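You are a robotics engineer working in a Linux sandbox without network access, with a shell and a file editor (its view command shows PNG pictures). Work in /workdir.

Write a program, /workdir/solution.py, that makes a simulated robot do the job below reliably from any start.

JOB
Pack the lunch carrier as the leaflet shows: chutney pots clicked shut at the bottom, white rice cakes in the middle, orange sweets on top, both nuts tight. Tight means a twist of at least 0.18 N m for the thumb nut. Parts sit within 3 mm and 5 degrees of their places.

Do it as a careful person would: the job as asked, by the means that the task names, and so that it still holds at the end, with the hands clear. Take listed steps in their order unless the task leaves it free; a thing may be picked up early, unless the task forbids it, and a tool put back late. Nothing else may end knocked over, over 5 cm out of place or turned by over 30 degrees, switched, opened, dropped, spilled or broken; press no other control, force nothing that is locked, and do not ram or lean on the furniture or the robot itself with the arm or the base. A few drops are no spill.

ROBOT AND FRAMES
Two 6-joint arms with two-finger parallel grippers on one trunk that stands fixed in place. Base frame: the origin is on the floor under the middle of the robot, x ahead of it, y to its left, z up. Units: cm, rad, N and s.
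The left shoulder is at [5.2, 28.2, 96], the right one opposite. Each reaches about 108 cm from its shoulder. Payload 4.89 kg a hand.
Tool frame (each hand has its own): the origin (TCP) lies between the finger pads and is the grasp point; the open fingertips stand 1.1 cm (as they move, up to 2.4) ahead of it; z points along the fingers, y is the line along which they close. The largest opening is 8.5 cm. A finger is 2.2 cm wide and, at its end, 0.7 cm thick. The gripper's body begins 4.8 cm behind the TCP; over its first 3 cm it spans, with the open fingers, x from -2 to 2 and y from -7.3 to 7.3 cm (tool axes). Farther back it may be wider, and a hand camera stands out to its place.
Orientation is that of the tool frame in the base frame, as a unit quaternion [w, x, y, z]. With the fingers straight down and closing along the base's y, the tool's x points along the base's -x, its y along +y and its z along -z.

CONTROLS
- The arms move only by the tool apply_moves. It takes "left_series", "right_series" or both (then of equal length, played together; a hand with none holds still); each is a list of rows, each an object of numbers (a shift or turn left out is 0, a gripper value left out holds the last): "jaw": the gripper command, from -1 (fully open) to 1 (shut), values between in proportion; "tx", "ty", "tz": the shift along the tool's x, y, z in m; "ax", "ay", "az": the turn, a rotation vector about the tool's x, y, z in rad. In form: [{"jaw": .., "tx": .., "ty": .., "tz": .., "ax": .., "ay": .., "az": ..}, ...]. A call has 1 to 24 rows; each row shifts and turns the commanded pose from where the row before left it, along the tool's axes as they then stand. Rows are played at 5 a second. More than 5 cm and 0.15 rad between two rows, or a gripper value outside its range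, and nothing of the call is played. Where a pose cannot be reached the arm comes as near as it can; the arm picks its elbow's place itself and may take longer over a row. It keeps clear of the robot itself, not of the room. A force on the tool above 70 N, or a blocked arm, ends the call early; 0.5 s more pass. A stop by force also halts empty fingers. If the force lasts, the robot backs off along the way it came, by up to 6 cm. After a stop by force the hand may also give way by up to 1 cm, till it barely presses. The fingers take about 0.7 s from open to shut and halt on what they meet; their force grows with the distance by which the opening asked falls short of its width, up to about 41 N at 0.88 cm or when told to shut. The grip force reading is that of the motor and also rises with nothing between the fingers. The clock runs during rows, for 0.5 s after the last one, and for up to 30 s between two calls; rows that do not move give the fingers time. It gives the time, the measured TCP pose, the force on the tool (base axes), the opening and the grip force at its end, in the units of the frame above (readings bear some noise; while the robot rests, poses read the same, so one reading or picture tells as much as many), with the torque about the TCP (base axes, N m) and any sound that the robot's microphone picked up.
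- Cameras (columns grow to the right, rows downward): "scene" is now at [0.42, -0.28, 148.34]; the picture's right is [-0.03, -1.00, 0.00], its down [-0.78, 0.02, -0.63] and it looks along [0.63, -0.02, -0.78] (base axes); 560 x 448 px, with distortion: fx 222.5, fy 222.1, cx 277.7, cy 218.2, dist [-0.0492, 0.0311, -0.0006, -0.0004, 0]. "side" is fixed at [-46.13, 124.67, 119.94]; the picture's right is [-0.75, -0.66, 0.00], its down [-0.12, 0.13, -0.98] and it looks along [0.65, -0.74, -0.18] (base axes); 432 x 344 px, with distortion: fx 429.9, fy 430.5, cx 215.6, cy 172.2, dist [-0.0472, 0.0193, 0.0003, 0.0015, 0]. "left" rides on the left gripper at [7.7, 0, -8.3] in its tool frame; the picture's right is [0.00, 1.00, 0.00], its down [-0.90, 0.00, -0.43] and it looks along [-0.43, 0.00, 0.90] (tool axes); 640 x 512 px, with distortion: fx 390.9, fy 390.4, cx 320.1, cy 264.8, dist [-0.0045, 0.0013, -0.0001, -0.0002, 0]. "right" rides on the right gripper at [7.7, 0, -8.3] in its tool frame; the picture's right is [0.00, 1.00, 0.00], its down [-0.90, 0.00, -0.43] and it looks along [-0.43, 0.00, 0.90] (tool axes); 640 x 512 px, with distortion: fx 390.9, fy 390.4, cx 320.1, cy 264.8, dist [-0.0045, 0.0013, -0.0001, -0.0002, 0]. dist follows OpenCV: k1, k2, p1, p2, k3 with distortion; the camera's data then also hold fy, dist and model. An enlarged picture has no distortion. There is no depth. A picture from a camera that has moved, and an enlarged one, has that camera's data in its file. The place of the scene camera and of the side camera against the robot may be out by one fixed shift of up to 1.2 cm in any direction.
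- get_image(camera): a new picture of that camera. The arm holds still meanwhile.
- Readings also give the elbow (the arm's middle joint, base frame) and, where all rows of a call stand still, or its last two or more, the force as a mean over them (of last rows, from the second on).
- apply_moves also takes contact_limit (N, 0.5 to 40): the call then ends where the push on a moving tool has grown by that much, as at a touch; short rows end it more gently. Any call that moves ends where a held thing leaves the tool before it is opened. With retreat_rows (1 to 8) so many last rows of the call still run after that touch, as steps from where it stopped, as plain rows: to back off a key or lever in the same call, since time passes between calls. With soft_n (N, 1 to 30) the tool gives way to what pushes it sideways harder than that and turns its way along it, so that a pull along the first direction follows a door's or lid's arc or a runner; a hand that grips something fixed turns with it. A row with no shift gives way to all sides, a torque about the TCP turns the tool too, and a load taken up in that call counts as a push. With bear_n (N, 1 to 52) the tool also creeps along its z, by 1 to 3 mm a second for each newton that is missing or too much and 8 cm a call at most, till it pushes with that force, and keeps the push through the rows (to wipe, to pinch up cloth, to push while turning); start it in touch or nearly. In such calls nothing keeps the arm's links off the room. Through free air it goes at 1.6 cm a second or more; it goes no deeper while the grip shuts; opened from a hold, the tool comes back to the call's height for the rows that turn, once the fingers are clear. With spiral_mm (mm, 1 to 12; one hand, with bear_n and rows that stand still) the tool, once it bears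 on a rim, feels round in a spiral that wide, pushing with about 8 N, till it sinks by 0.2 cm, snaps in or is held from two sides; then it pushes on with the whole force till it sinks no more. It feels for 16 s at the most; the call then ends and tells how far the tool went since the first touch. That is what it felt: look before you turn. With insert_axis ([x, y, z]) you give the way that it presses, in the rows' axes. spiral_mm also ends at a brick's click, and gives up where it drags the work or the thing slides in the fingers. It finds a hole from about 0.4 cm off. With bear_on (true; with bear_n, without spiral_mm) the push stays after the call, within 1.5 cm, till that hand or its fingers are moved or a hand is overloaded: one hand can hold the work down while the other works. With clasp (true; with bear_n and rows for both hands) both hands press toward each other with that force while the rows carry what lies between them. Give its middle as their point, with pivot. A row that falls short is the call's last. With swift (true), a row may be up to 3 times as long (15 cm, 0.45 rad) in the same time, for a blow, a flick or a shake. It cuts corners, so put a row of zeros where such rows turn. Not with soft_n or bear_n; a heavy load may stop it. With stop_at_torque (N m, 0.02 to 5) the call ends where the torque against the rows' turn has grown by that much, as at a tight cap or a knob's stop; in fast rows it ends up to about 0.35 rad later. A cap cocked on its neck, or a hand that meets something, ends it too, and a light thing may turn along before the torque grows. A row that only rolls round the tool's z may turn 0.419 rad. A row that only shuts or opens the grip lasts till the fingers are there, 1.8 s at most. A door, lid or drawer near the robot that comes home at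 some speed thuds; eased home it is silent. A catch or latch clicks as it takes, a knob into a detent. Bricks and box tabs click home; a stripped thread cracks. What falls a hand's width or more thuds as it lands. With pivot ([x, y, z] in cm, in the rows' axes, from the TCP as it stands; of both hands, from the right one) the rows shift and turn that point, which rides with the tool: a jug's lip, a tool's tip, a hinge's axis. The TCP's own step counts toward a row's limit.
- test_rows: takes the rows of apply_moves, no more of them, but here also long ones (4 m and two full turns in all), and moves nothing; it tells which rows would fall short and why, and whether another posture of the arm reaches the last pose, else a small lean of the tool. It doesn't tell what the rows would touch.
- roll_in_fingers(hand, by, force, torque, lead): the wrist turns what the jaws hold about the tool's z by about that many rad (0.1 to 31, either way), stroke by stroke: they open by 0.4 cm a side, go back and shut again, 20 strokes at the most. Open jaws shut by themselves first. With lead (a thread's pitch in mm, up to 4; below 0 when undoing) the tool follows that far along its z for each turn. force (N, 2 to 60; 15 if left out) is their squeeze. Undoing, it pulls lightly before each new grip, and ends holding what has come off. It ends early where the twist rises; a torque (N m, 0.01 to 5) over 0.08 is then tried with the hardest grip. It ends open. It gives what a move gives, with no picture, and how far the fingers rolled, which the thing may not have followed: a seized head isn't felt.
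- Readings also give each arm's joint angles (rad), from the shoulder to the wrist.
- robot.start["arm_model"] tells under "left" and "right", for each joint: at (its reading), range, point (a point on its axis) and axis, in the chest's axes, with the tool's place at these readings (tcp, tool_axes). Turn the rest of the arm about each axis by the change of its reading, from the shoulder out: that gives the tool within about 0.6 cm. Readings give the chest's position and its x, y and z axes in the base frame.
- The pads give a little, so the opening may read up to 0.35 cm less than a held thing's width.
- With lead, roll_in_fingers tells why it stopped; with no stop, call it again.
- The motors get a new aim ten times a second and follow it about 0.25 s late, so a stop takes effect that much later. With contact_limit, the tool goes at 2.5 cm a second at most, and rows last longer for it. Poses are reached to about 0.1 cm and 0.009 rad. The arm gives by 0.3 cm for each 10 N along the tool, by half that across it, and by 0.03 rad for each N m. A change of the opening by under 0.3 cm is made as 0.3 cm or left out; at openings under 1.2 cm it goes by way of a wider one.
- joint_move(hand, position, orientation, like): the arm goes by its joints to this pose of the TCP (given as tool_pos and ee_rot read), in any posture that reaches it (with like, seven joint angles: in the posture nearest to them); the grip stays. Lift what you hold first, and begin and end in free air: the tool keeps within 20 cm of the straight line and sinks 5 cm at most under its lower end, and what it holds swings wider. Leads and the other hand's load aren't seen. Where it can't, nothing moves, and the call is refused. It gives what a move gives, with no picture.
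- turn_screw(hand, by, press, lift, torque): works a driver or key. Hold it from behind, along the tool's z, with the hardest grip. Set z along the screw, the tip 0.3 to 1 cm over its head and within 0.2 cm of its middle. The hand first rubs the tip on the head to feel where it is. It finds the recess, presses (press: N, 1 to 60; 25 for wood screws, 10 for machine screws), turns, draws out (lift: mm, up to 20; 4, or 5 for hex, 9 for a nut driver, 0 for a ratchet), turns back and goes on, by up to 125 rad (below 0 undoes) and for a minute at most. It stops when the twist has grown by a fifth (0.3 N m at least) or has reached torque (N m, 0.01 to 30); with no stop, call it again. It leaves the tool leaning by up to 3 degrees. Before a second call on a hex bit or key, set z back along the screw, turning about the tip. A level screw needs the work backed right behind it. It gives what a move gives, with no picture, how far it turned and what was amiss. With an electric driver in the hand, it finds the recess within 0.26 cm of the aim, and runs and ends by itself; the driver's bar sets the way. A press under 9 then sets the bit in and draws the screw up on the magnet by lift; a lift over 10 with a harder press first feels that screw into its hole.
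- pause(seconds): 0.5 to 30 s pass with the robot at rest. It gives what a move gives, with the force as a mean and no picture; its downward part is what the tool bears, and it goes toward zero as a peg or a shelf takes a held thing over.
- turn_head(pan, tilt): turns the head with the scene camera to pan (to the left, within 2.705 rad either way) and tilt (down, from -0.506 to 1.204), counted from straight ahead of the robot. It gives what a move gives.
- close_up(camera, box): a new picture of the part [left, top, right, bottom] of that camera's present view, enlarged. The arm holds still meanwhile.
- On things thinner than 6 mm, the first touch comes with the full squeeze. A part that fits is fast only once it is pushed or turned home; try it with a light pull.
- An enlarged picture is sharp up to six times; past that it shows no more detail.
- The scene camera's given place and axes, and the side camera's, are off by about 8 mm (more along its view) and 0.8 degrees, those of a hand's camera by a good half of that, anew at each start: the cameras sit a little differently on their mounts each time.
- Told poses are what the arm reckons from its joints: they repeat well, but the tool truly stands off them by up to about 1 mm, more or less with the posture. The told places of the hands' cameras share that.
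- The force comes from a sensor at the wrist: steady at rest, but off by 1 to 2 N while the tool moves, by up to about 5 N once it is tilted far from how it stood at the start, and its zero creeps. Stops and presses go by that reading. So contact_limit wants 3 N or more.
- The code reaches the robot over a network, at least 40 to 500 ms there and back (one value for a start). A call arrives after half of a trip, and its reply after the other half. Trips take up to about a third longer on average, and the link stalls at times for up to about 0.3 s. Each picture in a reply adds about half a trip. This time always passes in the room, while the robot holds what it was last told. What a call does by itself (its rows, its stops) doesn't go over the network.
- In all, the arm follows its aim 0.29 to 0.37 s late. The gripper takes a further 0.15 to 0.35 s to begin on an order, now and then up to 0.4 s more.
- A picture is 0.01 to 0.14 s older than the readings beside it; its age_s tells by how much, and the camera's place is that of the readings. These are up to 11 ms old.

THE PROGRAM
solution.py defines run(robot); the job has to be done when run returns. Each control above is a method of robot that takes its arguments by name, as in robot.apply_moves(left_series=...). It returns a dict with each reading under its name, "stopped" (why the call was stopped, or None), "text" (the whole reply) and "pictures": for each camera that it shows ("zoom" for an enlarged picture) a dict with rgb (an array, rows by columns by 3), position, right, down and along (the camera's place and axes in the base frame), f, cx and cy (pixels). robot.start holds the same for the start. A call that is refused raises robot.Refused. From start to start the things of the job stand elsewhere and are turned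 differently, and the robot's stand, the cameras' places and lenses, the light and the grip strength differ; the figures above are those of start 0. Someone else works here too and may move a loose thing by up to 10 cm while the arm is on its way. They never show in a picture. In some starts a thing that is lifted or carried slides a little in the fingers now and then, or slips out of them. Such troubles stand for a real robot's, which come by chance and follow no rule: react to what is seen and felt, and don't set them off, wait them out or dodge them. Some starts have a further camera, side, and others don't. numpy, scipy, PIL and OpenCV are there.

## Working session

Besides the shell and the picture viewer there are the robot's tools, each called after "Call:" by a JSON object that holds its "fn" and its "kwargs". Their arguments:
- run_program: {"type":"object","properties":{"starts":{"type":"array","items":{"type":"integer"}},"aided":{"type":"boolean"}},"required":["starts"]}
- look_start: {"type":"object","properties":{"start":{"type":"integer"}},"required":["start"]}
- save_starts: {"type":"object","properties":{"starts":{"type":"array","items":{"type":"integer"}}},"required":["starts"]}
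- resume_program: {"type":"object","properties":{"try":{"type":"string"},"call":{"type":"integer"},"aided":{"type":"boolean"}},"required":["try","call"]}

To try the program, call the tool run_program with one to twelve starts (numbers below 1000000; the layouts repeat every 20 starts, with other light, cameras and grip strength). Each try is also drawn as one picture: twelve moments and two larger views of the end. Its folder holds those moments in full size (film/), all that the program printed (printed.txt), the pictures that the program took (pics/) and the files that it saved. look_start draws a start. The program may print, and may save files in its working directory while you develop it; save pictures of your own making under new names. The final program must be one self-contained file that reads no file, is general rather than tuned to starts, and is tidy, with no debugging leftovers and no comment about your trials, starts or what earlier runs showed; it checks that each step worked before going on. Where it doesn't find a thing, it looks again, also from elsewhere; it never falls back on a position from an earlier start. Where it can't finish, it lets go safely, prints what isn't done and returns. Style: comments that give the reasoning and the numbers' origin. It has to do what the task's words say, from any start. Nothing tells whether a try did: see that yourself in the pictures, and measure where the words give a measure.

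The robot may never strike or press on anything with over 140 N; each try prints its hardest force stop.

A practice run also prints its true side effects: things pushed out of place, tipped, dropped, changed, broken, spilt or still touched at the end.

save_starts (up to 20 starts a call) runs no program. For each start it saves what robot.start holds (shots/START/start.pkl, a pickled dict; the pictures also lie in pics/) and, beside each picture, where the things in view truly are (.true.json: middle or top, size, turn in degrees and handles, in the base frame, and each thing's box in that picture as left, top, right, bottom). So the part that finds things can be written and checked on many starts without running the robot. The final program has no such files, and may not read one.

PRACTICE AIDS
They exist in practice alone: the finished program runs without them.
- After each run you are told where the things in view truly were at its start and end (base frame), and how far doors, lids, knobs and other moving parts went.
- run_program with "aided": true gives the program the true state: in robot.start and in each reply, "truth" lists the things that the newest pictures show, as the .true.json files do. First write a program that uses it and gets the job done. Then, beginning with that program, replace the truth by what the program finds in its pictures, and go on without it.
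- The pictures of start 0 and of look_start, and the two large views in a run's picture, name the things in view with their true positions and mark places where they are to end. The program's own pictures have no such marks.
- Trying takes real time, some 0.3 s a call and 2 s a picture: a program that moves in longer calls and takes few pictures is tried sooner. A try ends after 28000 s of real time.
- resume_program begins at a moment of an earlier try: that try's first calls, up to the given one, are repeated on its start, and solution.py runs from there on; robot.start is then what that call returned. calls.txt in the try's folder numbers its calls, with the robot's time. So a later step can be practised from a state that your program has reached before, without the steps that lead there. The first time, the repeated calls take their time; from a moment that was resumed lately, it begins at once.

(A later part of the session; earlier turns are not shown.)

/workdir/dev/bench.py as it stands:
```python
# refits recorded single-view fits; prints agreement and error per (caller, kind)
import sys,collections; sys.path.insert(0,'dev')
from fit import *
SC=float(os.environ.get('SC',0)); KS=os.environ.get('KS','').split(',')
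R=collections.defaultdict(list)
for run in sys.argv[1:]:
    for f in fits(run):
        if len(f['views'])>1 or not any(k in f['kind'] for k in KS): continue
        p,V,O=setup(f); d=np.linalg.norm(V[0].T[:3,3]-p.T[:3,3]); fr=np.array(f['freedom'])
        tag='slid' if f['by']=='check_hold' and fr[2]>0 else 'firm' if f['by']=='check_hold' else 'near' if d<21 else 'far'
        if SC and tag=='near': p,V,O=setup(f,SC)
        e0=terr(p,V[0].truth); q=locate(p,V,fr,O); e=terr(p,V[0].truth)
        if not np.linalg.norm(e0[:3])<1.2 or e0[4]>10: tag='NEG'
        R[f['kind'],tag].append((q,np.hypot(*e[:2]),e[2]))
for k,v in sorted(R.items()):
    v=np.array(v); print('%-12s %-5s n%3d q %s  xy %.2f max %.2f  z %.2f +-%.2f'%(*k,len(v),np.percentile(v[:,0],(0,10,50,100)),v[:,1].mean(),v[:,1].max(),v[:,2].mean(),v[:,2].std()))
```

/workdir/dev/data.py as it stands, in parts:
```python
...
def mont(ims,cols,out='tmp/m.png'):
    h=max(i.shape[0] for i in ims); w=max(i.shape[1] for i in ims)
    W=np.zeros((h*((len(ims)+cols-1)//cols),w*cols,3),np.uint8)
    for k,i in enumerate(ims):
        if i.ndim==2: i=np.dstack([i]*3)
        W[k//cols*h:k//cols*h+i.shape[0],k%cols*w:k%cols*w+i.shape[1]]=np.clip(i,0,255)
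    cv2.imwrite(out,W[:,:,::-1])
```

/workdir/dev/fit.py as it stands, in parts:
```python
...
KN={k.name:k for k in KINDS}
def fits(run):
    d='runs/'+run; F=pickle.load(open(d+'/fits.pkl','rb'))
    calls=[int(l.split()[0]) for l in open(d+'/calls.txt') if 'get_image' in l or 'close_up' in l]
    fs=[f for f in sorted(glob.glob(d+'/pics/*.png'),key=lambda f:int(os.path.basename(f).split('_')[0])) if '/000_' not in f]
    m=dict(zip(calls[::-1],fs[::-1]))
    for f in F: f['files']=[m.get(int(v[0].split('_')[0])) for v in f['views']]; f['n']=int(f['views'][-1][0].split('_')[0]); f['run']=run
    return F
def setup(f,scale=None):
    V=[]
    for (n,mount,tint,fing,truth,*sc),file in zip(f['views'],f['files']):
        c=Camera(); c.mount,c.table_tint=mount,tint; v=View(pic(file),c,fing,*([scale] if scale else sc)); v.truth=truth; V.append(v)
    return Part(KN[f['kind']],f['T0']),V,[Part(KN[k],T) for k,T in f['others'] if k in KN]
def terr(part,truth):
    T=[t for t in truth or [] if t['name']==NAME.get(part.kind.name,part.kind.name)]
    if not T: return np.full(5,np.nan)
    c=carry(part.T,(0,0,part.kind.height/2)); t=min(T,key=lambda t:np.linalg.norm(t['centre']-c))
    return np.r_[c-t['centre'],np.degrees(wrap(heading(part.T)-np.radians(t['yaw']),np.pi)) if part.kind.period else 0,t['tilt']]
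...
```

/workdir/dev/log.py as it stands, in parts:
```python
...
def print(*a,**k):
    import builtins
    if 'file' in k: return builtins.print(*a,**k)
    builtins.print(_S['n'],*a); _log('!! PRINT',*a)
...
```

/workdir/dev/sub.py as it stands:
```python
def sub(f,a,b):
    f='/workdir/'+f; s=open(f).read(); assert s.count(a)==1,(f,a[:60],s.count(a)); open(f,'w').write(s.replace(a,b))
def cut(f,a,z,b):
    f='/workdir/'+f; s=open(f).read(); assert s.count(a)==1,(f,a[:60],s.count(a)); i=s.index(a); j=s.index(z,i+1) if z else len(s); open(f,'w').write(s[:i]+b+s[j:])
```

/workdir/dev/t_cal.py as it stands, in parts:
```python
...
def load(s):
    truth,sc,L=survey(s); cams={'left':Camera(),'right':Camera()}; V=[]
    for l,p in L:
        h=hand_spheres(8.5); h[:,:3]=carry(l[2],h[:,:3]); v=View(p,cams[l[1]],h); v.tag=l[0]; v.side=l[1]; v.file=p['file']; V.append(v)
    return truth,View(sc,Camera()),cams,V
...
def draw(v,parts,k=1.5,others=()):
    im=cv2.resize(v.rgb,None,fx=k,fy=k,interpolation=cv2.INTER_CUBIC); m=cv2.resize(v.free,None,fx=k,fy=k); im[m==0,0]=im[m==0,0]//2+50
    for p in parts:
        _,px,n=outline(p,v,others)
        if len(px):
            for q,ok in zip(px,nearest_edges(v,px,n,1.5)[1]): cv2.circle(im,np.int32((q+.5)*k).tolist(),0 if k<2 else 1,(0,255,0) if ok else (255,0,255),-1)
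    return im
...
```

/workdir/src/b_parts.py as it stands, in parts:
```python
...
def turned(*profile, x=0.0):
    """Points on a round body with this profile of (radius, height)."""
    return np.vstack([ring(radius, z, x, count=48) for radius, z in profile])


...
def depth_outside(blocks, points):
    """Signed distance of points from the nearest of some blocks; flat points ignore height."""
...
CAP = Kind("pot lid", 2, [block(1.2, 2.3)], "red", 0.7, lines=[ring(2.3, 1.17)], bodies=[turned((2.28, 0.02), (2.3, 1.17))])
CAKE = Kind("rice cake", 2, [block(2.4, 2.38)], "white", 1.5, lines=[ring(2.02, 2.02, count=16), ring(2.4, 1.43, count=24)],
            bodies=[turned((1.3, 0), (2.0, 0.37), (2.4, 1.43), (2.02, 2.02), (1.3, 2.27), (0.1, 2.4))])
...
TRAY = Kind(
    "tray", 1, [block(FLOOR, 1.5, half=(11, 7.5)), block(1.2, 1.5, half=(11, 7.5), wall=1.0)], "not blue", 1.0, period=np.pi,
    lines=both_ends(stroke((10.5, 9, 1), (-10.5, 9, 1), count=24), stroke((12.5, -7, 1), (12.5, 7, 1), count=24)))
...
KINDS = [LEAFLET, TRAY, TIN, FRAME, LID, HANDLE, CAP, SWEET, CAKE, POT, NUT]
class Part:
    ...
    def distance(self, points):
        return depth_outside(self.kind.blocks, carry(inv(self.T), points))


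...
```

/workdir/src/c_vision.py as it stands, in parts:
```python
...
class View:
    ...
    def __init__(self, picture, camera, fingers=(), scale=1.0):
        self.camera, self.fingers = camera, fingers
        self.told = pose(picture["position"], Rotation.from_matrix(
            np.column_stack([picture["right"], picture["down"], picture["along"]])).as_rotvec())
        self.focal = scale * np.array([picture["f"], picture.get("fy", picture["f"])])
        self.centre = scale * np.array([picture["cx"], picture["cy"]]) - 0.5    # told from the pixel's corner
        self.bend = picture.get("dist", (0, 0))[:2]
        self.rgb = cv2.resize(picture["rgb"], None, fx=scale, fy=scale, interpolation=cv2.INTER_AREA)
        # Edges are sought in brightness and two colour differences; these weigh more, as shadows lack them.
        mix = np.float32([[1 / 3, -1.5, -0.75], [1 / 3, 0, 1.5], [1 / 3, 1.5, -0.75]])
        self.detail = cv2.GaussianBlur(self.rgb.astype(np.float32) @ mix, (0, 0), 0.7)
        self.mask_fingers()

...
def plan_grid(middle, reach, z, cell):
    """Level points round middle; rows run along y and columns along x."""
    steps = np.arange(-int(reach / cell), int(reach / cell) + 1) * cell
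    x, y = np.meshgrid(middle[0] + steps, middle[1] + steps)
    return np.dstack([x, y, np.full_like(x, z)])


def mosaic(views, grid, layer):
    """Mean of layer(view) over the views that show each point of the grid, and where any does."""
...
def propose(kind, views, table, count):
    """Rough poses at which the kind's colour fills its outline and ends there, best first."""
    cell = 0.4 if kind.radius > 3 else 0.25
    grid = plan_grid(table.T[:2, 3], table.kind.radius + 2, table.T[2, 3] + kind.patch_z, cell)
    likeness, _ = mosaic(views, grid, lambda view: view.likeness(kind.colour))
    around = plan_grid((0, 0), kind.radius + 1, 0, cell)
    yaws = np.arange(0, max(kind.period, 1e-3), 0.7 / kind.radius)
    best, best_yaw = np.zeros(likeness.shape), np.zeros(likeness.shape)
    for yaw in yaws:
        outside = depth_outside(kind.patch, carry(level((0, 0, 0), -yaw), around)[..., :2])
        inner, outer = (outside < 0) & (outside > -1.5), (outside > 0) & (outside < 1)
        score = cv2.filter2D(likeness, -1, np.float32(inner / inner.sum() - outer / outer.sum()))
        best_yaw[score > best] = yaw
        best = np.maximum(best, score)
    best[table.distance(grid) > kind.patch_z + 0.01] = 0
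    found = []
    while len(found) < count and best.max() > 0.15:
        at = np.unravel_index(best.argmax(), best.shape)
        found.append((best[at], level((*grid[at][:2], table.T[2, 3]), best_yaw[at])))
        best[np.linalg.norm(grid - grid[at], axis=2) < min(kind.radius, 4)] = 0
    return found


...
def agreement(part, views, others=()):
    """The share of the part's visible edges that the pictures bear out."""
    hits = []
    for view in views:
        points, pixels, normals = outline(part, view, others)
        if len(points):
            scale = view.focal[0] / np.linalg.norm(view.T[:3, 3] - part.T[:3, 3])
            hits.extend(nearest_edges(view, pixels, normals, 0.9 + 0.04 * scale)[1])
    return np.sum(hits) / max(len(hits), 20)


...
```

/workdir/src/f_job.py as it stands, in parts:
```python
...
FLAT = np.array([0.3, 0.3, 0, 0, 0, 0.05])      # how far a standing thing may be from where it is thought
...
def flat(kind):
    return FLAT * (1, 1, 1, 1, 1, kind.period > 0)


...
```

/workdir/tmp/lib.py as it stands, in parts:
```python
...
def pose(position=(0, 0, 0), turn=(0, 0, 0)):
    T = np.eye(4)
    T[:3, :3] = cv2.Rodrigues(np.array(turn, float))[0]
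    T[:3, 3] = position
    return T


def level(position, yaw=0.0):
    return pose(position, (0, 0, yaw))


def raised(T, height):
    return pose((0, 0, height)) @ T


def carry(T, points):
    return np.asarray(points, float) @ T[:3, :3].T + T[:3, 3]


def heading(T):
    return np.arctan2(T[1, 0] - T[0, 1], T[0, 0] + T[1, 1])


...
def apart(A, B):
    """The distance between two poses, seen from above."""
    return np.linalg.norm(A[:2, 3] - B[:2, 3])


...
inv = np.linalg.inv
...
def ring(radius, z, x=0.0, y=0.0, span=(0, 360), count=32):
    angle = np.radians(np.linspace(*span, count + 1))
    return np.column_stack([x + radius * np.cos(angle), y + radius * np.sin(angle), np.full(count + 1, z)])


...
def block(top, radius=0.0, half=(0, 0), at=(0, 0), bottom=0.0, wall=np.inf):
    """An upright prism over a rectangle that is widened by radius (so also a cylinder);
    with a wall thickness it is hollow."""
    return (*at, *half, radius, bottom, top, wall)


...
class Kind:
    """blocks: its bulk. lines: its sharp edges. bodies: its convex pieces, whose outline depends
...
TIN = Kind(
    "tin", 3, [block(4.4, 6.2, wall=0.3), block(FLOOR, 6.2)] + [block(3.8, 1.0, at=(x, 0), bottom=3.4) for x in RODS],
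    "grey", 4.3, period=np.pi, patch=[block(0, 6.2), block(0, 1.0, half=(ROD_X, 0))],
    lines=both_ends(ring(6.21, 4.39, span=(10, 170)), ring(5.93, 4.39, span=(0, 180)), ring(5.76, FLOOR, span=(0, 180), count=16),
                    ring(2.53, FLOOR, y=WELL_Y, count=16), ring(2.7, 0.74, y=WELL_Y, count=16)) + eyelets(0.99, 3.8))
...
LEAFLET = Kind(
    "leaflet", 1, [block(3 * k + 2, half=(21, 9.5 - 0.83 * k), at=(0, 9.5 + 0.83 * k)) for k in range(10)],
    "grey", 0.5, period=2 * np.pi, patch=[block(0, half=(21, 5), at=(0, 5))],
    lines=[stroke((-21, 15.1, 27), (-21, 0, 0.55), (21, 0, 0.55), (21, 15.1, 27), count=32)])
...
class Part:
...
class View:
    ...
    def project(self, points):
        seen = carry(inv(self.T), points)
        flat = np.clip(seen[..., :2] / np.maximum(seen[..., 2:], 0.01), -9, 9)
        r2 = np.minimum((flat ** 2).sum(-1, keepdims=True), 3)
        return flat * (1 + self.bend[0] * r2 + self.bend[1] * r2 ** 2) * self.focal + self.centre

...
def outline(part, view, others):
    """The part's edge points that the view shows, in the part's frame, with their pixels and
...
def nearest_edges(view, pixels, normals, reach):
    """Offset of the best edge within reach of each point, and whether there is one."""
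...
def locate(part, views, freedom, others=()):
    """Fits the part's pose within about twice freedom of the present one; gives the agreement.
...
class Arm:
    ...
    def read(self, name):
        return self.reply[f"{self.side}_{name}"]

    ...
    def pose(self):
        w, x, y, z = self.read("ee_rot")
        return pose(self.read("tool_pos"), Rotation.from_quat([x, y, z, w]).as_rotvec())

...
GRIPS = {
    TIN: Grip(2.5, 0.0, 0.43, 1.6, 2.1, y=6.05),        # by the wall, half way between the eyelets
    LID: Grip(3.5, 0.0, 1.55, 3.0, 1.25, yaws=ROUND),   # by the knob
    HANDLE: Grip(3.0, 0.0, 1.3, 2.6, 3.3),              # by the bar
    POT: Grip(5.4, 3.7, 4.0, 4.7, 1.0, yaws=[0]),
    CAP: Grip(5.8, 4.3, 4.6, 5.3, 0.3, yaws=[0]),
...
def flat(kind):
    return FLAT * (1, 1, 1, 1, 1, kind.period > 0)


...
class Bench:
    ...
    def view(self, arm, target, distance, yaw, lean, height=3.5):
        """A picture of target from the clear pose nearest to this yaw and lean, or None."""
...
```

View /workdir/tmp/m.png

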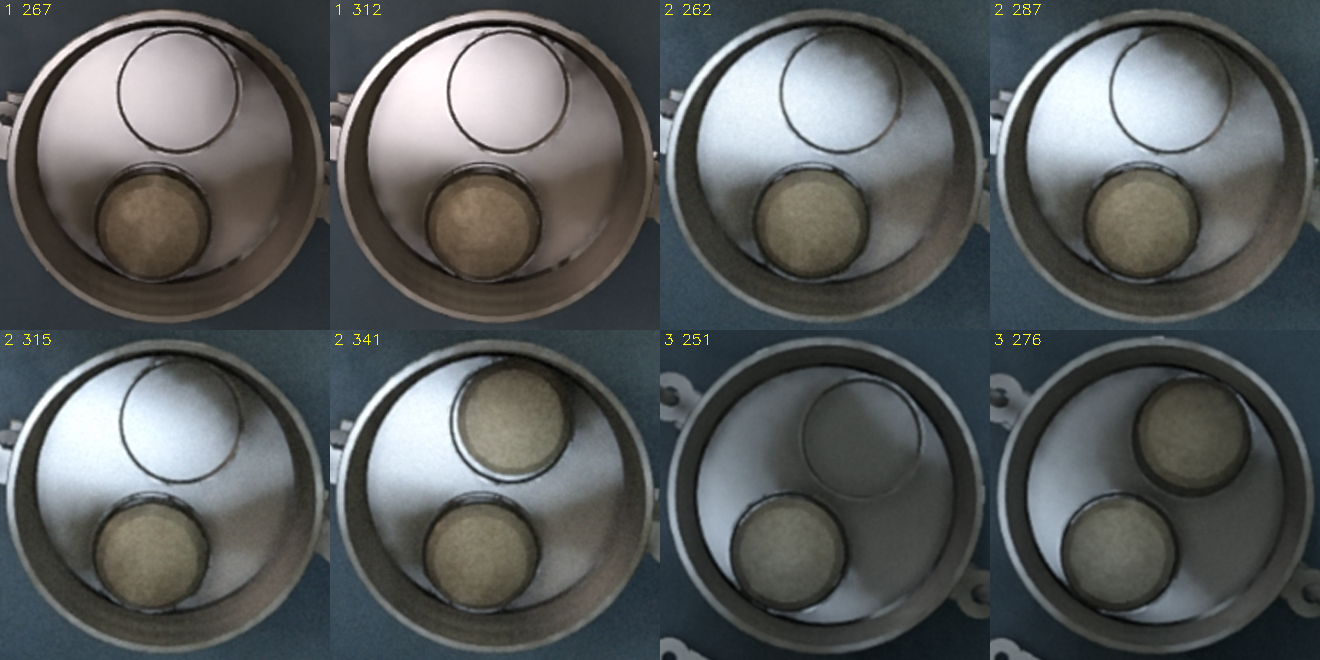

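```bash
cd /workdir && cat > tmp/p.py <<'E'
import sys; sys.path.insert(0,'dev')
from fit import *
D=[]; ims=[]
for run in ('027_start1','027_start2','027_start3','027_start11','027_start15','027_start17'):
  L={}
  for f in fits(run):
    if f['kind']=='rice cake' and len(f['views'])==1 and f['by']=='see':
        p,V,O=setup(f)
        if np.linalg.norm(V[0].T[:3,3]-p.T[:3,3])>21: D.append((p.T,V,O))
    if f['kind']=='leaflet': L.setdefault(f['n'],[]).append(f)
  print(run,[(n,np.round([f['q'] for f in l],2).tolist()) for n,l in L.items()])
  if run in ('027_start11',):
    l=list(L.values())[0]; print([np.r_[f['T'][:2,3],np.degrees(heading(f['T']))] for f in l])
    p,V,O=setup(l[0]); ims+=[draw(v,[Part(LEAFLET,l[0]['T'])],.75) for v in V[:6]]
mont(ims,3)
for r,z in ((2.0,2.02),(2.05,2.02)):
  for n in (72,):
   for body in ([],[ring(2.4,1.43,count=36)]):
    K=Kind("rice cake", 2, [block(2.4, 2.38)], "white", 1.5, lines=[ring(r,z,count=n)]+body); o=[]
    for T,V,O in D: a=Part(K,T); o.append((locate(a,V,flat(K),O),np.hypot(*terr(a,V[0].truth)[:2])))
    print(r,len(body),*np.array(o).T)
E
python3 tmp/p.py
```

```text
027_start1 [(41, [0.97, 0.14, 0.31, 0.26]), (309, [0.99, 0.14, 0.31, 0.58]), (525, [0.39, 0.45, 0.99, 0.16]), (554, [0.28, 0.54, 0.99, 0.15]), (582, [0.68, 0.6, 0.59, 0.57])]
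027_start2 [(41, [0.36, 0.38, 0.92, 0.16]), (284, [0.27, 0.35, 0.94, 0.19]), (505, [0.28, 0.4, 0.95, 0.55]), (533, [0.35, 0.96, 0.14, 0.36]), (562, [0.66, 0.62, 0.61, 0.56])]
027_start3 [(41, [0.49, 0.42, 0.27, 0.42]), (436, [0.46, 0.47, 0.52, 0.51]), (464, [0.22, 0.99, 0.35, 0.43]), (492, [0.72, 0.7, 0.63, 0.55])]
027_start11 [(41, [0.38, 0.32, 0.31, 0.29]), (66, [0.26, 0.38, 0.57, 0.32])]
[array([ 106.65,  -25.38, -135.06]), array([ 101.11,  -30.91, -135.01]), array([ 116.55,  -15.69, -134.15]), array([65.91, 35.27, 45.56])]
027_start15 [(41, [0.21, 0.92, 0.31, 0.39]), (125, [0.31, 0.55, 0.26, 0.41]), (178, [0.19, 0.94, 0.4, 0.49]), (276, [0.34, 0.24, 0.53, 0.44])]
027_start17 [(39, [0.43, 0.71, 0.15, 0.52])]
2.0 0 [0.85 0.49 0.9  0.96 0.96 0.97 0.97 0.97] [0.07 6.05 0.1  0.08 0.09 0.11 0.02 0.13]
2.0 1 [0.88 0.4  0.9  0.96 0.93 0.89 0.92 0.92] [0.07 6.04 0.1  0.08 0.09 0.11 0.02 0.13]
2.05 0 [0.73 0.54 0.76 0.87 0.93 0.92 0.75 0.66] [0.08 6.03 0.07 0.06 0.07 0.13 0.02 0.07]
2.05 1 [0.86 0.38 0.87 0.92 0.92 0.87 0.75 0.83] [0.05 5.77 0.1  0.07 0.07 0.09 0.02 0.13]
```

View /workdir/tmp/m.png

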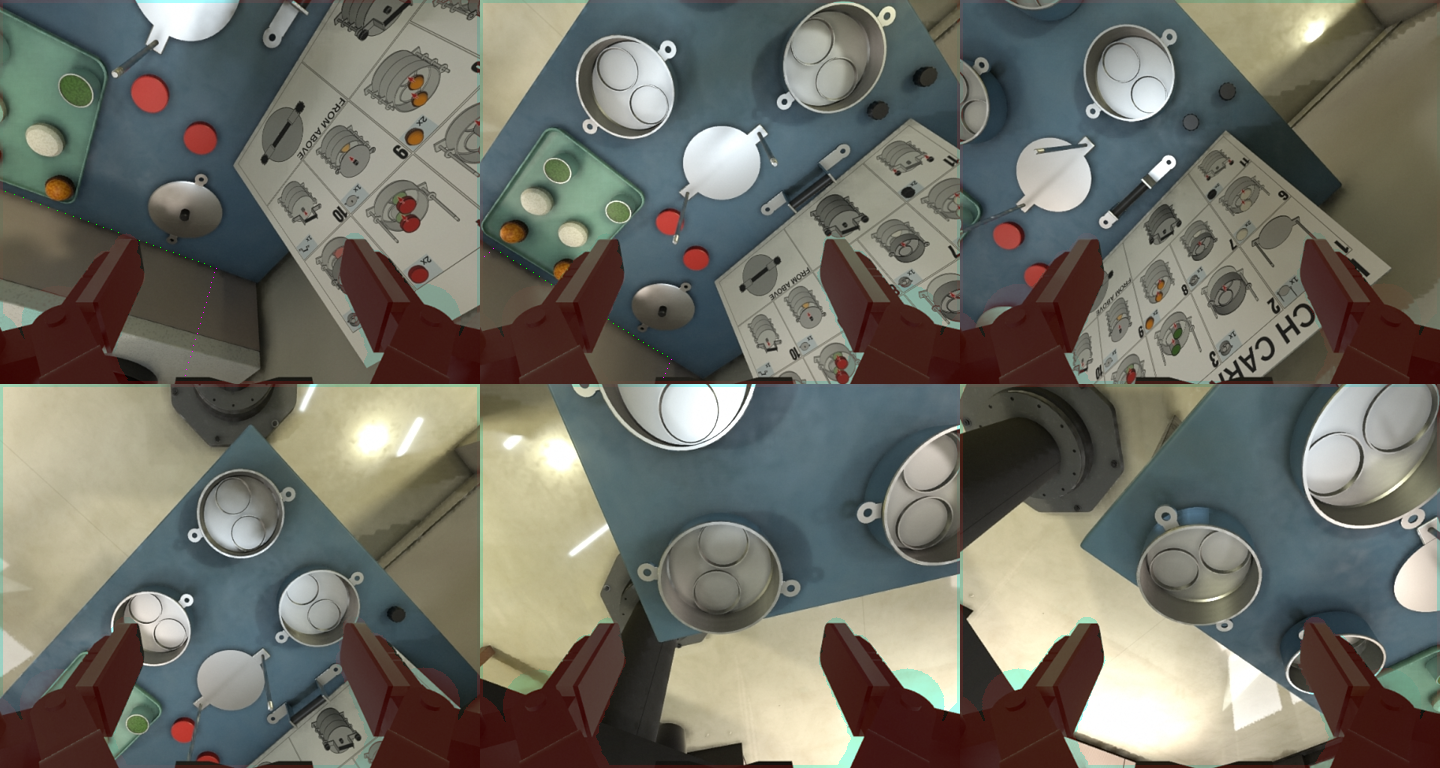

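```bash
cd /workdir && python3 - <<'E'
import sys; sys.path.insert(0,'dev')
from sub import *
f='src/b_parts.py'
cut(f,'CAKE = Kind(','BALL = ','''# From above, an empty well has the outline of a cake; the crease round its top tells them apart.
LENS = turned((1.4, 0), (2.2, 0.37), (2.4, 1.43), (2.03, 2.02), (1.4, 2.27), (0.1, 2.4))
CAKE = Kind("rice cake", 2, [block(2.4, 2.38)], "white", 1.5, lines=[ring(2.0, 2.02, count=110)], bodies=[LENS])
PINCHED_CAKE = Kind("rice cake", 2, CAKE.blocks, "white", 1.5, bodies=[LENS * (1, 0.94, 1)])
''')
f='src/c_vision.py'
sub(f,'''    likeness, _ = mosaic(views, grid, lambda view: view.likeness(kind.colour))
''','''    off_table = depth_outside(table.kind.blocks, carry(inv(table.T), grid)[..., :2]) > 0
    likeness, _ = mosaic(views, grid, lambda view: view.likeness(kind.colour))
    likeness[off_table] = 0
''')
sub(f,'''    best[table.distance(grid) > kind.patch_z + 0.01] = 0
''','''    best[off_table] = 0
''')
E
cat > dev/t_stock.py <<'E'
import sys; sys.path.insert(0,'dev')
from fit import *
for run in sys.argv[1:]:
  ck=pickle.load(open(f'runs/{run}/ck.pkl','rb')); d=list(ck.values())[0]; table=Part(Kind('table',1,d['table'][1],None,0),d['table'][0]); done=set()
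  for f in fits(run):
    if f['kind']=='leaflet' and f['n'] not in done and len(done)<int(os.environ.get('N',9)):
        done.add(f['n']); p,V,parts=setup(f); out=[]; truth=[t for v in V for t in v.truth or []]
        for k in KINDS:
            want=k.count-sum(p.kind is k for p in parts); c=[]
            for sc,T in propose(k,V,table,k.count+3) if want else ():
                on=k in GRIPS and any(depth_outside(TRAY.blocks,carry(inv(t.T),T[:3,3])[:2])<0 for t in parts if t.kind is TRAY)
                p=Part(k,raised(T,.4*on)); c.append((locate(p,V,flat(k),parts),sc,p))
            c.sort(key=lambda a:-a[0]-a[1]); parts+=[a[2] for a in c[:want]]
            if want: out.append(k.name.split()[-1][:4]+' '+' |'.join('%02.0f/%02.0f'%(100*a[0],100*a[1])+('X' if i==0 and np.linalg.norm(terr(a[2],truth)[:2])>.4 else '') for i,a in enumerate(c[want-1:want+1])))
        print(run[9:],f['n'],'; '.join(out),flush=True)
E
export OMP_NUM_THREADS=1 OPENBLAS_NUM_THREADS=1; (python3 dev/t_stock.py 027_start1 027_start11 027_start17 > tmp/a.txt & sleep 1; python3 dev/t_stock.py 027_start3 027_start15 > tmp/b.txt; wait); cat tmp/a.txt tmp/b.txt
```

```text
1 41 leaf 97/43 |17/45; tray 96/74 |51/51; tin 91/71 |31/33; fram 83/80 |31/65; lid 95/82 |27/81; hand 91/75 |15/42; lid 91/77 |12/17; swee 89/80 |23/16; cake 80/84 |26/40; pot 98/47; nut 85/70 |16/53
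1 309 leaf 99/45 |14/45; tray 99/80 |57/52; tin 94/81 |34/33; lid 95/84 |61/34; hand 93/66 |24/39; swee 91/79 |19/15; cake 84/87 |28/41; nut 90/79 |09/51
1 525 leaf 99/43 |17/45; tray 100/81 |55/49; nut 92/78 |13/45
1 554 leaf 99/41 |19/43; tray 96/80 |48/47; nut 85/71 |08/42
1 582 leaf 93/46 |21/46; tray 98/79 |46/51; nut 87/79 |09/45
11 41 leaf 16/43 |17/40; tray 78/74 |34/46; tin 81/75 |13/53; fram 77/83 |26/68; lid 75/84 |27/82; hand 78/78 |13/45; lid 82/71 |22/19; swee 69/75 |26/17; cake 68/76 |12/41; pot 86/48; nut 84/63 |17/57
11 66 leaf 15/44 |17/40; tray 84/79 |39/46; tin 92/76 |13/53; lid 73/86 |29/81; hand 83/78 |25/39; lid 85/76; swee 68/80 |22/18; cake 67/82 |35/36; pot 91/45; nut 87/81 |25/50
17 39 leaf 71/41 |28/46; tray 81/81 |44/53; tin 65/72 |15/48; fram 70/83 |23/68; lid 82/81 |30/83; hand 69/67 |13/52; lid 82/71 |17/17; swee 86/75 |35/16; cake 75/75 |26/44; pot 89/52; nut 58/70 |22/57
3 41 leaf 23/44 |26/40; tray 93/78 |50/46; tin 90/78 |12/47; fram 80/81 |25/66; lid 96/84 |28/81; hand 88/71 |13/44; lid 92/79; swee 85/81; cake 77/87 |14/39; pot 97/46; nut 87/77 |14/47
3 436 leaf 29/44 |30/41; tray 96/82 |55/47; nut 77/77 |07/51
3 464 leaf 99/42 |22/42; tray 81/82 |50/44; nut 66/75 |08/50
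3 492 leaf 99/42 |14/44; tray 99/80 |46/46; nut 78/78 |16/43
15 41 leaf 34/40 |24/46; tray 82/77 |53/44; tin 80/77 |15/53; fram 81/80 |30/65; lid 80/80 |28/81; hand 86/65 |15/38; lid 88/73 |14/15; swee 73/83 |25/16; cake 62/83 |15/48; pot 89/59; nut 85/74 |15/41
15 125 leaf 25/45 |26/40; tray 77/76 |49/44; tin 90/81 |42/69; lid 73/81 |12/44; hand 87/59 |11/40; lid 78/82; swee 73/85; cake 64/87 |11/39; pot 62/77X |37/62; nut 85/76 |10/42
15 178 leaf 94/41 |19/42; tray 82/81 |42/46; tin 84/81 |36/69; lid 76/82 |15/38; hand 87/57 |11/41; lid 80/83; swee 69/81; cake 66/87 |21/37; pot 51/46X |40/52; nut 90/73 |39/40
15 276 leaf 27/45 |24/41; tray 90/80 |51/44; tin 90/81 |28/53; lid 87/82 |12/44; hand 86/60 |14/37; lid 52/45X |30/29; swee 78/81; cake 75/87 |20/44; nut 90/74 |20/42
```

```bash
cd /workdir && python3 - <<'E'
import sys; sys.path.insert(0,'dev')
from sub import *
f='src/c_vision.py'
sub(f,'''    likeness[off_table] = 0
''','''    inside, around = likeness * ~off_table, np.maximum(likeness, off_table)     # the floor speaks against a thing
''')
sub(f,'''    around = plan_grid((0, 0), kind.radius + 1, 0, cell)''','''    stencil = plan_grid((0, 0), kind.radius + 1, 0, cell)''')
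sub(f,'''-yaw), around)[..., :2])''','''-yaw), stencil)[..., :2])''')
sub(f,'''        score = cv2.filter2D(likeness, -1, np.float32(inner / inner.sum() - outer / outer.sum()))''','''        score = cv2.filter2D(inside, -1, inner / inner.sum()) - cv2.filter2D(around, -1, outer / outer.sum())''')
f='src/f_job.py'
sub(f,'''    return FLAT * (1, 1, 1, 1, 1, kind.period > 0)''','''    return FLAT * ((6, 1, 1, 1, 1, 0.4) if kind is LEAFLET else (1, 1, 1, 1, 1, kind.period > 0))''')
E
sed -i 's/for k in KINDS:/for k in KINDS[:int(os.environ.get("K",99))]:/' dev/t_stock.py
export OMP_NUM_THREADS=1 OPENBLAS_NUM_THREADS=1; (K=2 python3 dev/t_stock.py 027_start1 027_start11 027_start17 027_start2 > tmp/a.txt & sleep 1; K=2 python3 dev/t_stock.py 027_start3 027_start15 > tmp/b.txt; wait); cat tmp/a.txt tmp/b.txt
```

```text
1 41 leaf 97/43 |97/36; tray 96/74 |44/37
1 309 leaf 99/45 |99/38; tray 99/80 |47/41
1 525 leaf 99/43 |99/36; tray 100/81 |51/41
1 554 leaf 98/41 |98/33; tray 96/80 |46/42
1 582 leaf 93/46 |93/38; tray 98/79 |44/40
11 41 leaf 85/36 |85/30; tray 78/74 |31/35
11 66 leaf 93/37 |93/32; tray 84/79 |31/39
17 39 leaf 71/41 |71/31; tray 81/81 |40/42
2 41 leaf 92/40 |53/33; tray 88/73 |35/38
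2 284 leaf 94/43 |59/37; tray 97/78 |50/38
2 505 leaf 94/41 |58/35; tray 97/82 |46/42
2 533 leaf 96/38 |54/32; tray 95/81 |36/41
2 562 leaf 94/43 |51/37; tray 98/79 |38/41
3 41 leaf 98/38 |27/39; tray 93/78 |41/39
3 436 leaf 99/39 |99/33; tray 96/82 |46/39
3 464 leaf 99/42 |25/42; tray 81/82 |40/39
3 492 leaf 99/42 |98/35; tray 99/80 |41/38
15 41 leaf 92/39 |92/34; tray 82/77 |42/41
15 125 leaf 92/39 |92/35; tray 77/76 |46/41
15 178 leaf 93/41 |93/34; tray 82/81 |40/41
15 276 leaf 95/39 |95/35; tray 90/80 |47/41
```

```bash
cd /workdir && cat > tmp/p.py <<'E'
import sys; sys.path.insert(0,'dev')
from fit import *
ims=[]
for run in ('027_start17','027_start11','027_start2','027_start1'):
    F=[f for f in fits(run) if f['by']=='take_stock' and f['n']<43]
    p,V,O=setup(F[0]); ck=list(pickle.load(open(f'runs/{run}/ck.pkl','rb')).values())[0]; P=[Part(KN[k],T) for k,T in ck['parts']]
    tins=[p for p in P if p.kind is TIN]
    def ag(v):
        h=[]
        for p in tins:
            _,px,n=outline(p,v,P)
            if len(px): h+=list(nearest_edges(v,px,n,1.3)[1])
        return np.mean(h) if h else 0
    print(run,'mean',[int(v.rgb.mean()) for v in V[::8]],'noise',[round(float(np.median(np.abs(np.diff(v.detail,axis=0)).sum(2))),2) for v in V[::8]],np.array([ag(v) for v in V]))
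    if run=='027_start17': ims+=[draw(V[i],P,1.1,P) for i in (1,len(V)-7)]
mont(ims,2)
E
python3 tmp/p.py
```

```text
027_start17 mean [102, 67, 65] noise [3.04, 1.3, 1.16] [0.89 0.92 0.93 0.83 0.76 0.87 0.78 0.8  0.   0.86 0.69 0.74 0.63 0.62 0.56 0.55 0.43]
027_start11 mean [92, 96, 87] noise [1.15, 1.14, 1.12] [0.   0.88 0.98 0.94 0.9  0.85 0.91 0.76 0.82 0.   0.94 0.92 0.94 0.92 0.84 0.92 0.84 0.78]
027_start2 mean [102, 88, 86] noise [3.12, 2.77, 2.59] [0.   0.93 0.95 0.93 0.9  0.87 0.83 0.78 0.81 0.   0.94 0.89 0.93 0.87 0.78 0.87 0.69 0.85]
027_start1 mean [76, 76, 78] noise [1.21, 1.12, 1.17] [0.   0.93 0.92 0.94 0.93 0.93 0.9  0.86 0.89 0.   0.96 0.96 0.98 0.94 0.87 0.94 0.92 0.93]
```

View /workdir/tmp/m.png

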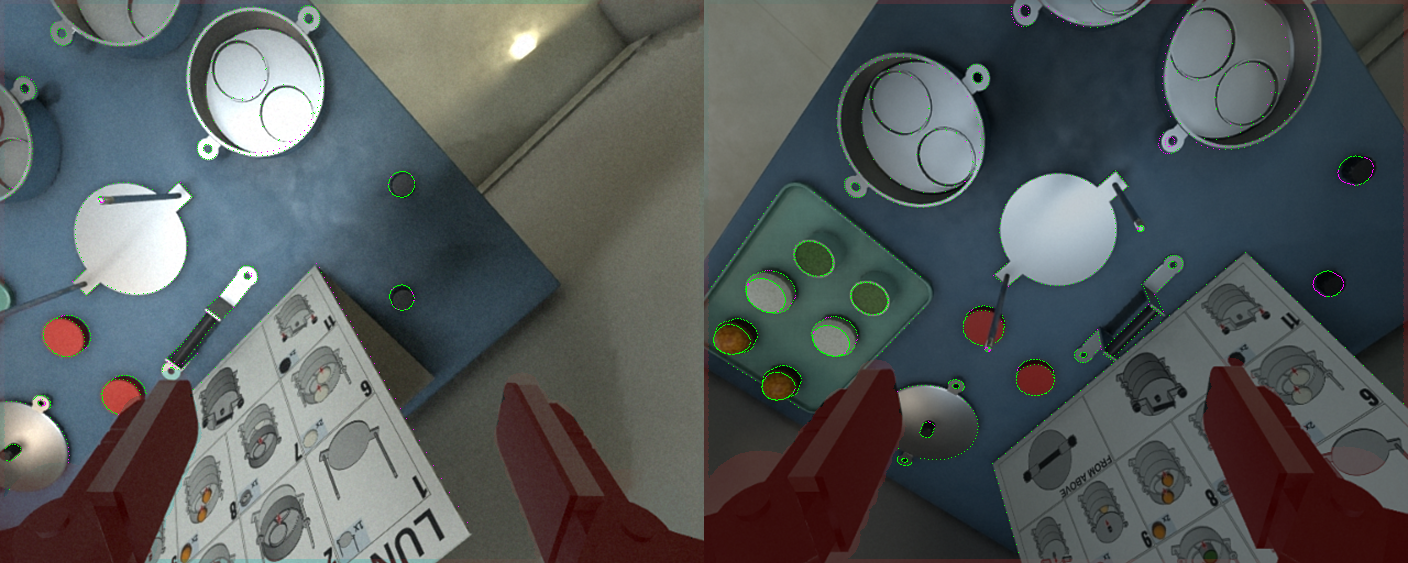

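```bash
cd /workdir && cat > tmp/p.py <<'E'
import sys; sys.path.insert(0,'dev')
from fit import *
from scipy.optimize import least_squares
np.set_printoptions(precision=3)
for run in ('027_start17','027_start11','027_start2','027_start1','027_start15'):
    F=[f for f in fits(run) if f['by']=='take_stock' and f['n']<43]
    p,V,O=setup(F[0]); ck=list(pickle.load(open(f'runs/{run}/ck.pkl','rb')).values())[0]; P=[Part(KN[k],T) for k,T in ck['parts']]
    tins=[p for p in P if p.kind is TIN]
    for side in ('left','right'):
        W=[v for v,w in zip(V,F[0]['views']) if side in w[0]]; dist=pic([f for f in F[0]['files'] if side in f][0])['dist']
        cam=W[0].camera
        for v in W: v.camera=cam
        obs=[]
        for v in W:
            for i,p in enumerate(tins):
                pts,px,n=outline(p,v,P)
                if len(px):
                    o,ok=nearest_edges(v,px,n,2); obs.append((v,i,pts[ok],(px+o[:,None]*n)[ok],n[ok]))
        M0,f0,c0,b0=cam.mount,W[0].focal,W[0].centre,np.array(W[0].bend)
        def res(x,mask):
            cam.mount=M0@pose(x[:3],x[3:6]/50); e=x[18:]*mask
            for v in W: v.focal,v.centre,v.bend=f0*(1+e[0]/100),c0+e[1:3],b0+(e[3]/100,0)
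            T=[t.T@level(x[6+4*i:9+4*i],x[9+4*i]/10) for i,t in enumerate(tins)]
            return np.concatenate([((v.project(carry(T[i],pts))-px)*n).sum(1) for v,i,pts,px,n in obs])
        out=[]
        for mask in ((0,0,0,0),(1,0,0,0),(1,1,1,1)):
            r=least_squares(res,np.zeros(22),args=(np.array(mask),),loss='cauchy',f_scale=.5,max_nfev=12); out.append('%.3f %s'%(np.abs(r.fun).mean(),(r.x[18:]*mask).round(2) if any(mask) else ''))
        print(run[9:],side,np.array(dist),*out,flush=True)
E
OMP_NUM_THREADS=1 python3 tmp/p.py
```

```text
17 left [-0.004  0.001 -0.    -0.     0.   ] 0.337  0.336 [-0.23  0.    0.    0.  ] 0.332 [-0.22  0.08  0.9  -0.11]
17 right [-0.004  0.001 -0.    -0.     0.   ] 0.499  0.498 [-0.03  0.    0.    0.  ] 0.494 [ 0.06  0.69 -0.37 -0.07]
11 left [-0.004  0.001 -0.    -0.     0.   ] 0.311  0.310 [0.12 0.   0.   0.  ] 0.293 [ 0.04  1.45 -0.44  0.07]
11 right [-0.004  0.001 -0.    -0.     0.   ] 0.345  0.344 [-0.16  0.    0.    0.  ] 0.330 [-0.05  1.33  0.3   0.04]
2 left [-0.004  0.001 -0.    -0.     0.   ] 0.299  0.299 [-0.03  0.    0.    0.  ] 0.294 [-0.   -0.62 -0.04 -0.09]
2 right [-0.004  0.001 -0.    -0.     0.   ] 0.337  0.337 [-0.07  0.    0.    0.  ] 0.333 [-0.05  0.64  0.07  0.03]
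1 left [-0.004  0.001 -0.    -0.     0.   ] 0.326  0.326 [-0.03  0.    0.    0.  ] 0.324 [-0.07  0.5   0.09 -0.06]
1 right [-0.004  0.001 -0.    -0.     0.   ] 0.280  0.280 [-0.06  0.    0.    0.  ] 0.274 [-0.05  0.68 -0.44  0.01]
15 left [-0.004  0.001 -0.    -0.     0.   ] 0.273  0.272 [-0.02  0.    0.    0.  ] 0.269 [-0.08  0.49 -0.12  0.1 ]
15 right [-0.004  0.001 -0.    -0.     0.   ] 0.267  0.266 [-0.11  0.    0.    0.  ] 0.264 [-0.12  0.31 -0.12  0.08]
```

```bash
cd /workdir && python3 - <<'E'
s=open('tmp/p.py').read()
i=s.index('        M0,f0')
s=s[:i].replace("('027_start17','027_start11','027_start2','027_start1','027_start15')","('027_start17','027_start11')").replace("('left','right')","('right',)")+'''        M0=cam.mount
        for v in W:
            ob=[o for o in obs if o[0] is v]
            if not ob: continue
            def res(x):
                cam.mount=M0@pose((0,0,0),x/390)
                return np.concatenate([((v.project(carry(tins[i].T,pts))-px)*n).sum(1) for v,i,pts,px,n in ob])
            r=least_squares(res,np.zeros(3),loss='cauchy',f_scale=.5); print(run[9:],v.T[:3,3].round(0),'%.2f %.2f'%(np.abs(res(np.zeros(3))).mean(),np.abs(r.fun).mean()),(v.T[:3,:3]@r.x).round(1))
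    truth=[t for v in V for t in v.truth]; print([terr(t,truth)[:4].round(2) for t in tins])
'''
open('tmp/p2.py','w').write(s)
E
OMP_NUM_THREADS=1 python3 tmp/p2.py; grep mount runs/027_start17/log.txt; sed -n 24,30p runs/027_start17/calls.txt | cut -c1-100
```

```text
17 [ 74. -27. 121.] 0.50 0.26 [-0.6 -0.  -0.7]
17 [ 63.  -3. 117.] 0.66 0.52 [-0.5 -0.4 -0.2]
17 [ 49.  -1. 121.] 0.68 0.55 [-0.8 -0.5 -0.2]
17 [ 53.  12. 104.] 0.74 0.61 [-0.7 -0.6  0.3]
17 [ 38.   9. 101.] 0.72 0.60 [-0.3 -0.2 -0.8]
17 [ 53.  -0. 107.] 0.75 0.66 [-0.4 -0.3 -0.2]
17 [ 53. -13. 104.] 0.88 0.60 [-1.1 -0.4 -0.4]
17 [ 64.  -7. 104.] 0.90 0.80 [-1.1 -0.6 -0.3]
[array([ 0.08, -0.11,  0.01,  0.02]), array([-0.  ,  0.08,  0.01,  0.4 ]), array([ 0.03, -0.16,  0.01, -0.15])]
11 [ 73. -23. 121.] 0.47 0.36 [-0.3  0.2  0.1]
11 [ 62.   1. 118.] 0.50 0.29 [-0.4  0.4 -0.3]
11 [ 47.   2. 121.] 0.50 0.29 [-0.5  0.2 -0.3]
11 [ 48.  15. 105.] 0.41 0.25 [-0.3  0.2 -0.2]
11 [ 30.   7. 101.] 0.46 0.38 [-0.1  0.3 -0.1]
11 [ 47.   2. 107.] 0.52 0.33 [-0.5  0.3 -0.3]
11 [ 47. -10. 105.] 0.59 0.42 [-0.4  0.6 -0.4]
11 [ 58.  -4. 104.] 0.58 0.41 [-0.6  0.4 -0.5]
[array([-0.06,  0.09, -0.02,  0.03]), array([-0.06,  0.17, -0.02, -0.31]), array([-0.03,  0.21, -0.02,  0.56])]
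  19   37.3   mount [ 0.03 -0.24 -0.1 ] z 73.96830010323511
  39   75.9   mount [ 0.14  0.   -0.25] z 74.0568230662015
24 50.5 s apply_moves
25 50.7 s get_image
26 53.5 s apply_moves
27 53.8 s get_image
28 56.2 s apply_moves
29 56.5 s get_image
30 61.3 s apply_moves
```

```bash
cd /workdir && python3 - <<'E'
import sys; sys.path.insert(0,'dev')
from sub import *
f='src/c_vision.py'
sub(f,'''            scale = view.focal[0] / np.linalg.norm(view.T[:3, 3] - part.T[:3, 3])
            hits.extend(nearest_edges(view, pixels, normals, 0.9 + 0.04 * scale)[1])''','''            hits.extend(nearest_edges(view, pixels, normals, 1.5)[1])''')
sub('dev/bench.py','''        e0=terr''','''        if f['by']=='check_hold' and p.kind is CAKE: p.kind=PINCHED_CAKE
        if tag=='slid' and not os.environ.get('SLID'): continue
        e0=terr''')
E
export OMP_NUM_THREADS=1 OPENBLAS_NUM_THREADS=1; RUNS="027_start1 027_start2 027_start3 027_start15 027_start17"; SC=0.5 python3 dev/bench.py $RUNS > tmp/a.txt & sleep 5; python3 - <<'E'
import sys; sys.path.insert(0,'dev')
from sub import *
f='src/c_vision.py'
sub(f,'''cv2.GaussianBlur(self.rgb.astype(np.float32) @ mix, (0, 0), 0.7)''','''120 * np.log(cv2.GaussianBlur(self.rgb.astype(np.float32), (0, 0), 0.7) + 30) @ mix''')
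E
SC=0.5 python3 dev/bench.py $RUNS > tmp/b.txt; wait; paste <(cut -c1-72 tmp/a.txt) <(cut -c24-72 tmp/b.txt)
```

```text
carrier lid  far   n  3 q [0.97 0.97 0.99 1.  ]  xy 0.06 max 0.08  z 0.0	 q [0.95 0.95 0.97 1.  ]  xy 0.06 max 0.08  z 0.0
carrier lid  firm  n  9 q [0.77 0.79 0.83 0.93]  xy 0.05 max 0.08  z 0.0	 q [0.76 0.77 0.84 0.93]  xy 0.05 max 0.08  z 0.0
carrier lid  near  n  6 q [0.94 0.94 0.96 1.  ]  xy 0.05 max 0.08  z 0.0	 q [0.96 0.96 0.97 1.  ]  xy 0.06 max 0.11  z 0.0
chutney pot  NEG   n  5 q [0.44 0.44 0.46 0.59]  xy 1.53 max 5.39  z -0.	 q [0.36 0.4  0.47 0.59]  xy 1.54 max 5.52  z -0.
chutney pot  far   n 12 q [0.77 0.78 0.89 0.99]  xy 0.07 max 0.14  z 0.0	 q [0.77 0.82 0.87 0.98]  xy 0.07 max 0.14  z 0.0
chutney pot  firm  n 31 q [0.87 0.91 0.97 1.  ]  xy 0.07 max 0.15  z 0.0	 q [0.85 0.9  0.96 1.  ]  xy 0.07 max 0.15  z 0.0
chutney pot  near  n 20 q [0.81 0.85 0.95 1.  ]  xy 0.06 max 0.14  z 0.0	 q [0.81 0.85 0.94 1.  ]  xy 0.06 max 0.14  z 0.0
frame        far   n 72 q [0.   0.59 0.71 1.  ]  xy 0.06 max 0.13  z 0.0	 q [0.   0.56 0.7  1.  ]  xy 0.06 max 0.13  z 0.0
handle       far   n 13 q [0.72 0.84 0.91 0.94]  xy 0.04 max 0.08  z 0.0	 q [0.73 0.81 0.9  0.94]  xy 0.04 max 0.08  z 0.0
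handle       firm  n 14 q [0.75 0.82 0.92 0.97]  xy 0.05 max 0.10  z -0.	 q [0.78 0.83 0.93 0.97]  xy 0.04 max 0.09  z -0.
handle       near  n  7 q [0.87 0.9  0.93 0.95]  xy 0.07 max 0.12  z 0.0	 q [0.87 0.88 0.94 0.96]  xy 0.06 max 0.12  z 0.0
pot lid      NEG   n  1 q [0.77 0.77 0.77 0.77]  xy 3.52 max 3.52  z -1.	 q [0.75 0.75 0.75 0.75]  xy 3.53 max 3.53  z -1.
pot lid      far   n  9 q [0.91 0.92 0.94 0.98]  xy 0.05 max 0.11  z 0.0	 q [0.89 0.91 0.95 1.  ]  xy 0.08 max 0.13  z 0.0
pot lid      firm  n 28 q [0.82 0.85 0.92 1.  ]  xy 0.08 max 0.17  z 0.0	 q [0.72 0.88 0.93 1.  ]  xy 0.08 max 0.18  z 0.0
pot lid      near  n 10 q [0.95 0.96 0.97 1.  ]  xy 0.07 max 0.15  z 0.0	 q [0.97 0.97 0.99 1.  ]  xy 0.07 max 0.15  z 0.0
rice cake    NEG   n  1 q [0.5 0.5 0.5 0.5]  xy 6.04 max 6.04  z 0.03 +-	 q [0.45 0.45 0.45 0.45]  xy 6.04 max 6.04  z 0.0
rice cake    far   n  7 q [0.87 0.89 0.91 0.97]  xy 0.08 max 0.13  z 0.0	 q [0.89 0.9  0.93 0.97]  xy 0.08 max 0.14  z 0.0
rice cake    firm  n 21 q [0.4  0.55 0.74 0.98]  xy 0.16 max 0.39  z -0.	 q [0.55 0.58 0.8  0.97]  xy 0.15 max 0.35  z -0.
rice cake    near  n  7 q [0.72 0.73 0.83 0.86]  xy 0.08 max 0.11  z 0.0	 q [0.7  0.71 0.77 0.86]  xy 0.08 max 0.12  z 0.0
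sweet        far   n  6 q [0.87 0.88 0.91 0.97]  xy 0.05 max 0.11  z 0.0	 q [0.89 0.9  0.93 0.99]  xy 0.06 max 0.10  z 0.0
sweet        firm  n 20 q [0.73 0.76 0.93 0.99]  xy 0.07 max 0.11  z 0.0	 q [0.79 0.85 0.95 0.99]  xy 0.07 max 0.14  z 0.0
sweet        near  n  7 q [0.96 0.96 0.99 0.99]  xy 0.05 max 0.11  z 0.0	 q [0.98 0.98 0.99 1.  ]  xy 0.05 max 0.09  z 0.0
thumb nut    NEG   n  9 q [0.08 0.09 0.11 0.18]  xy 26.62 max 35.83  z 9	 q [0.08 0.09 0.11 0.19]  xy 26.61 max 35.83  z 9
thumb nut    far   n  1 q [0.77 0.77 0.77 0.77]  xy 0.10 max 0.10  z 0.0	 q [0.71 0.71 0.71 0.71]  xy 0.09 max 0.09  z 0.0
thumb nut    firm  n  3 q [0.74 0.75 0.77 0.83]  xy 0.06 max 0.07  z 0.0	 q [0.76 0.76 0.77 0.84]  xy 0.04 max 0.05  z 0.0
thumb nut    near  n 13 q [0.35 0.39 0.62 0.67]  xy 0.07 max 0.13  z 0.0	 q [0.51 0.56 0.75 0.8 ]  xy 0.07 max 0.15  z 0.0
tin          far   n 62 q [0.84 0.88 0.95 1.  ]  xy 0.07 max 0.17  z 0.0	 q [0.83 0.88 0.95 1.  ]  xy 0.07 max 0.17  z 0.0
tin          firm  n 33 q [0.81 0.81 0.84 0.88]  xy 0.07 max 0.16  z 0.0	 q [0.77 0.81 0.85 0.88]  xy 0.07 max 0.17  z 0.0
tin          near  n 39 q [0.86 0.9  0.94 0.99]  xy 0.06 max 0.12  z 0.0	 q [0.86 0.9  0.94 0.99]  xy 0.06 max 0.13  z 0.0
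```

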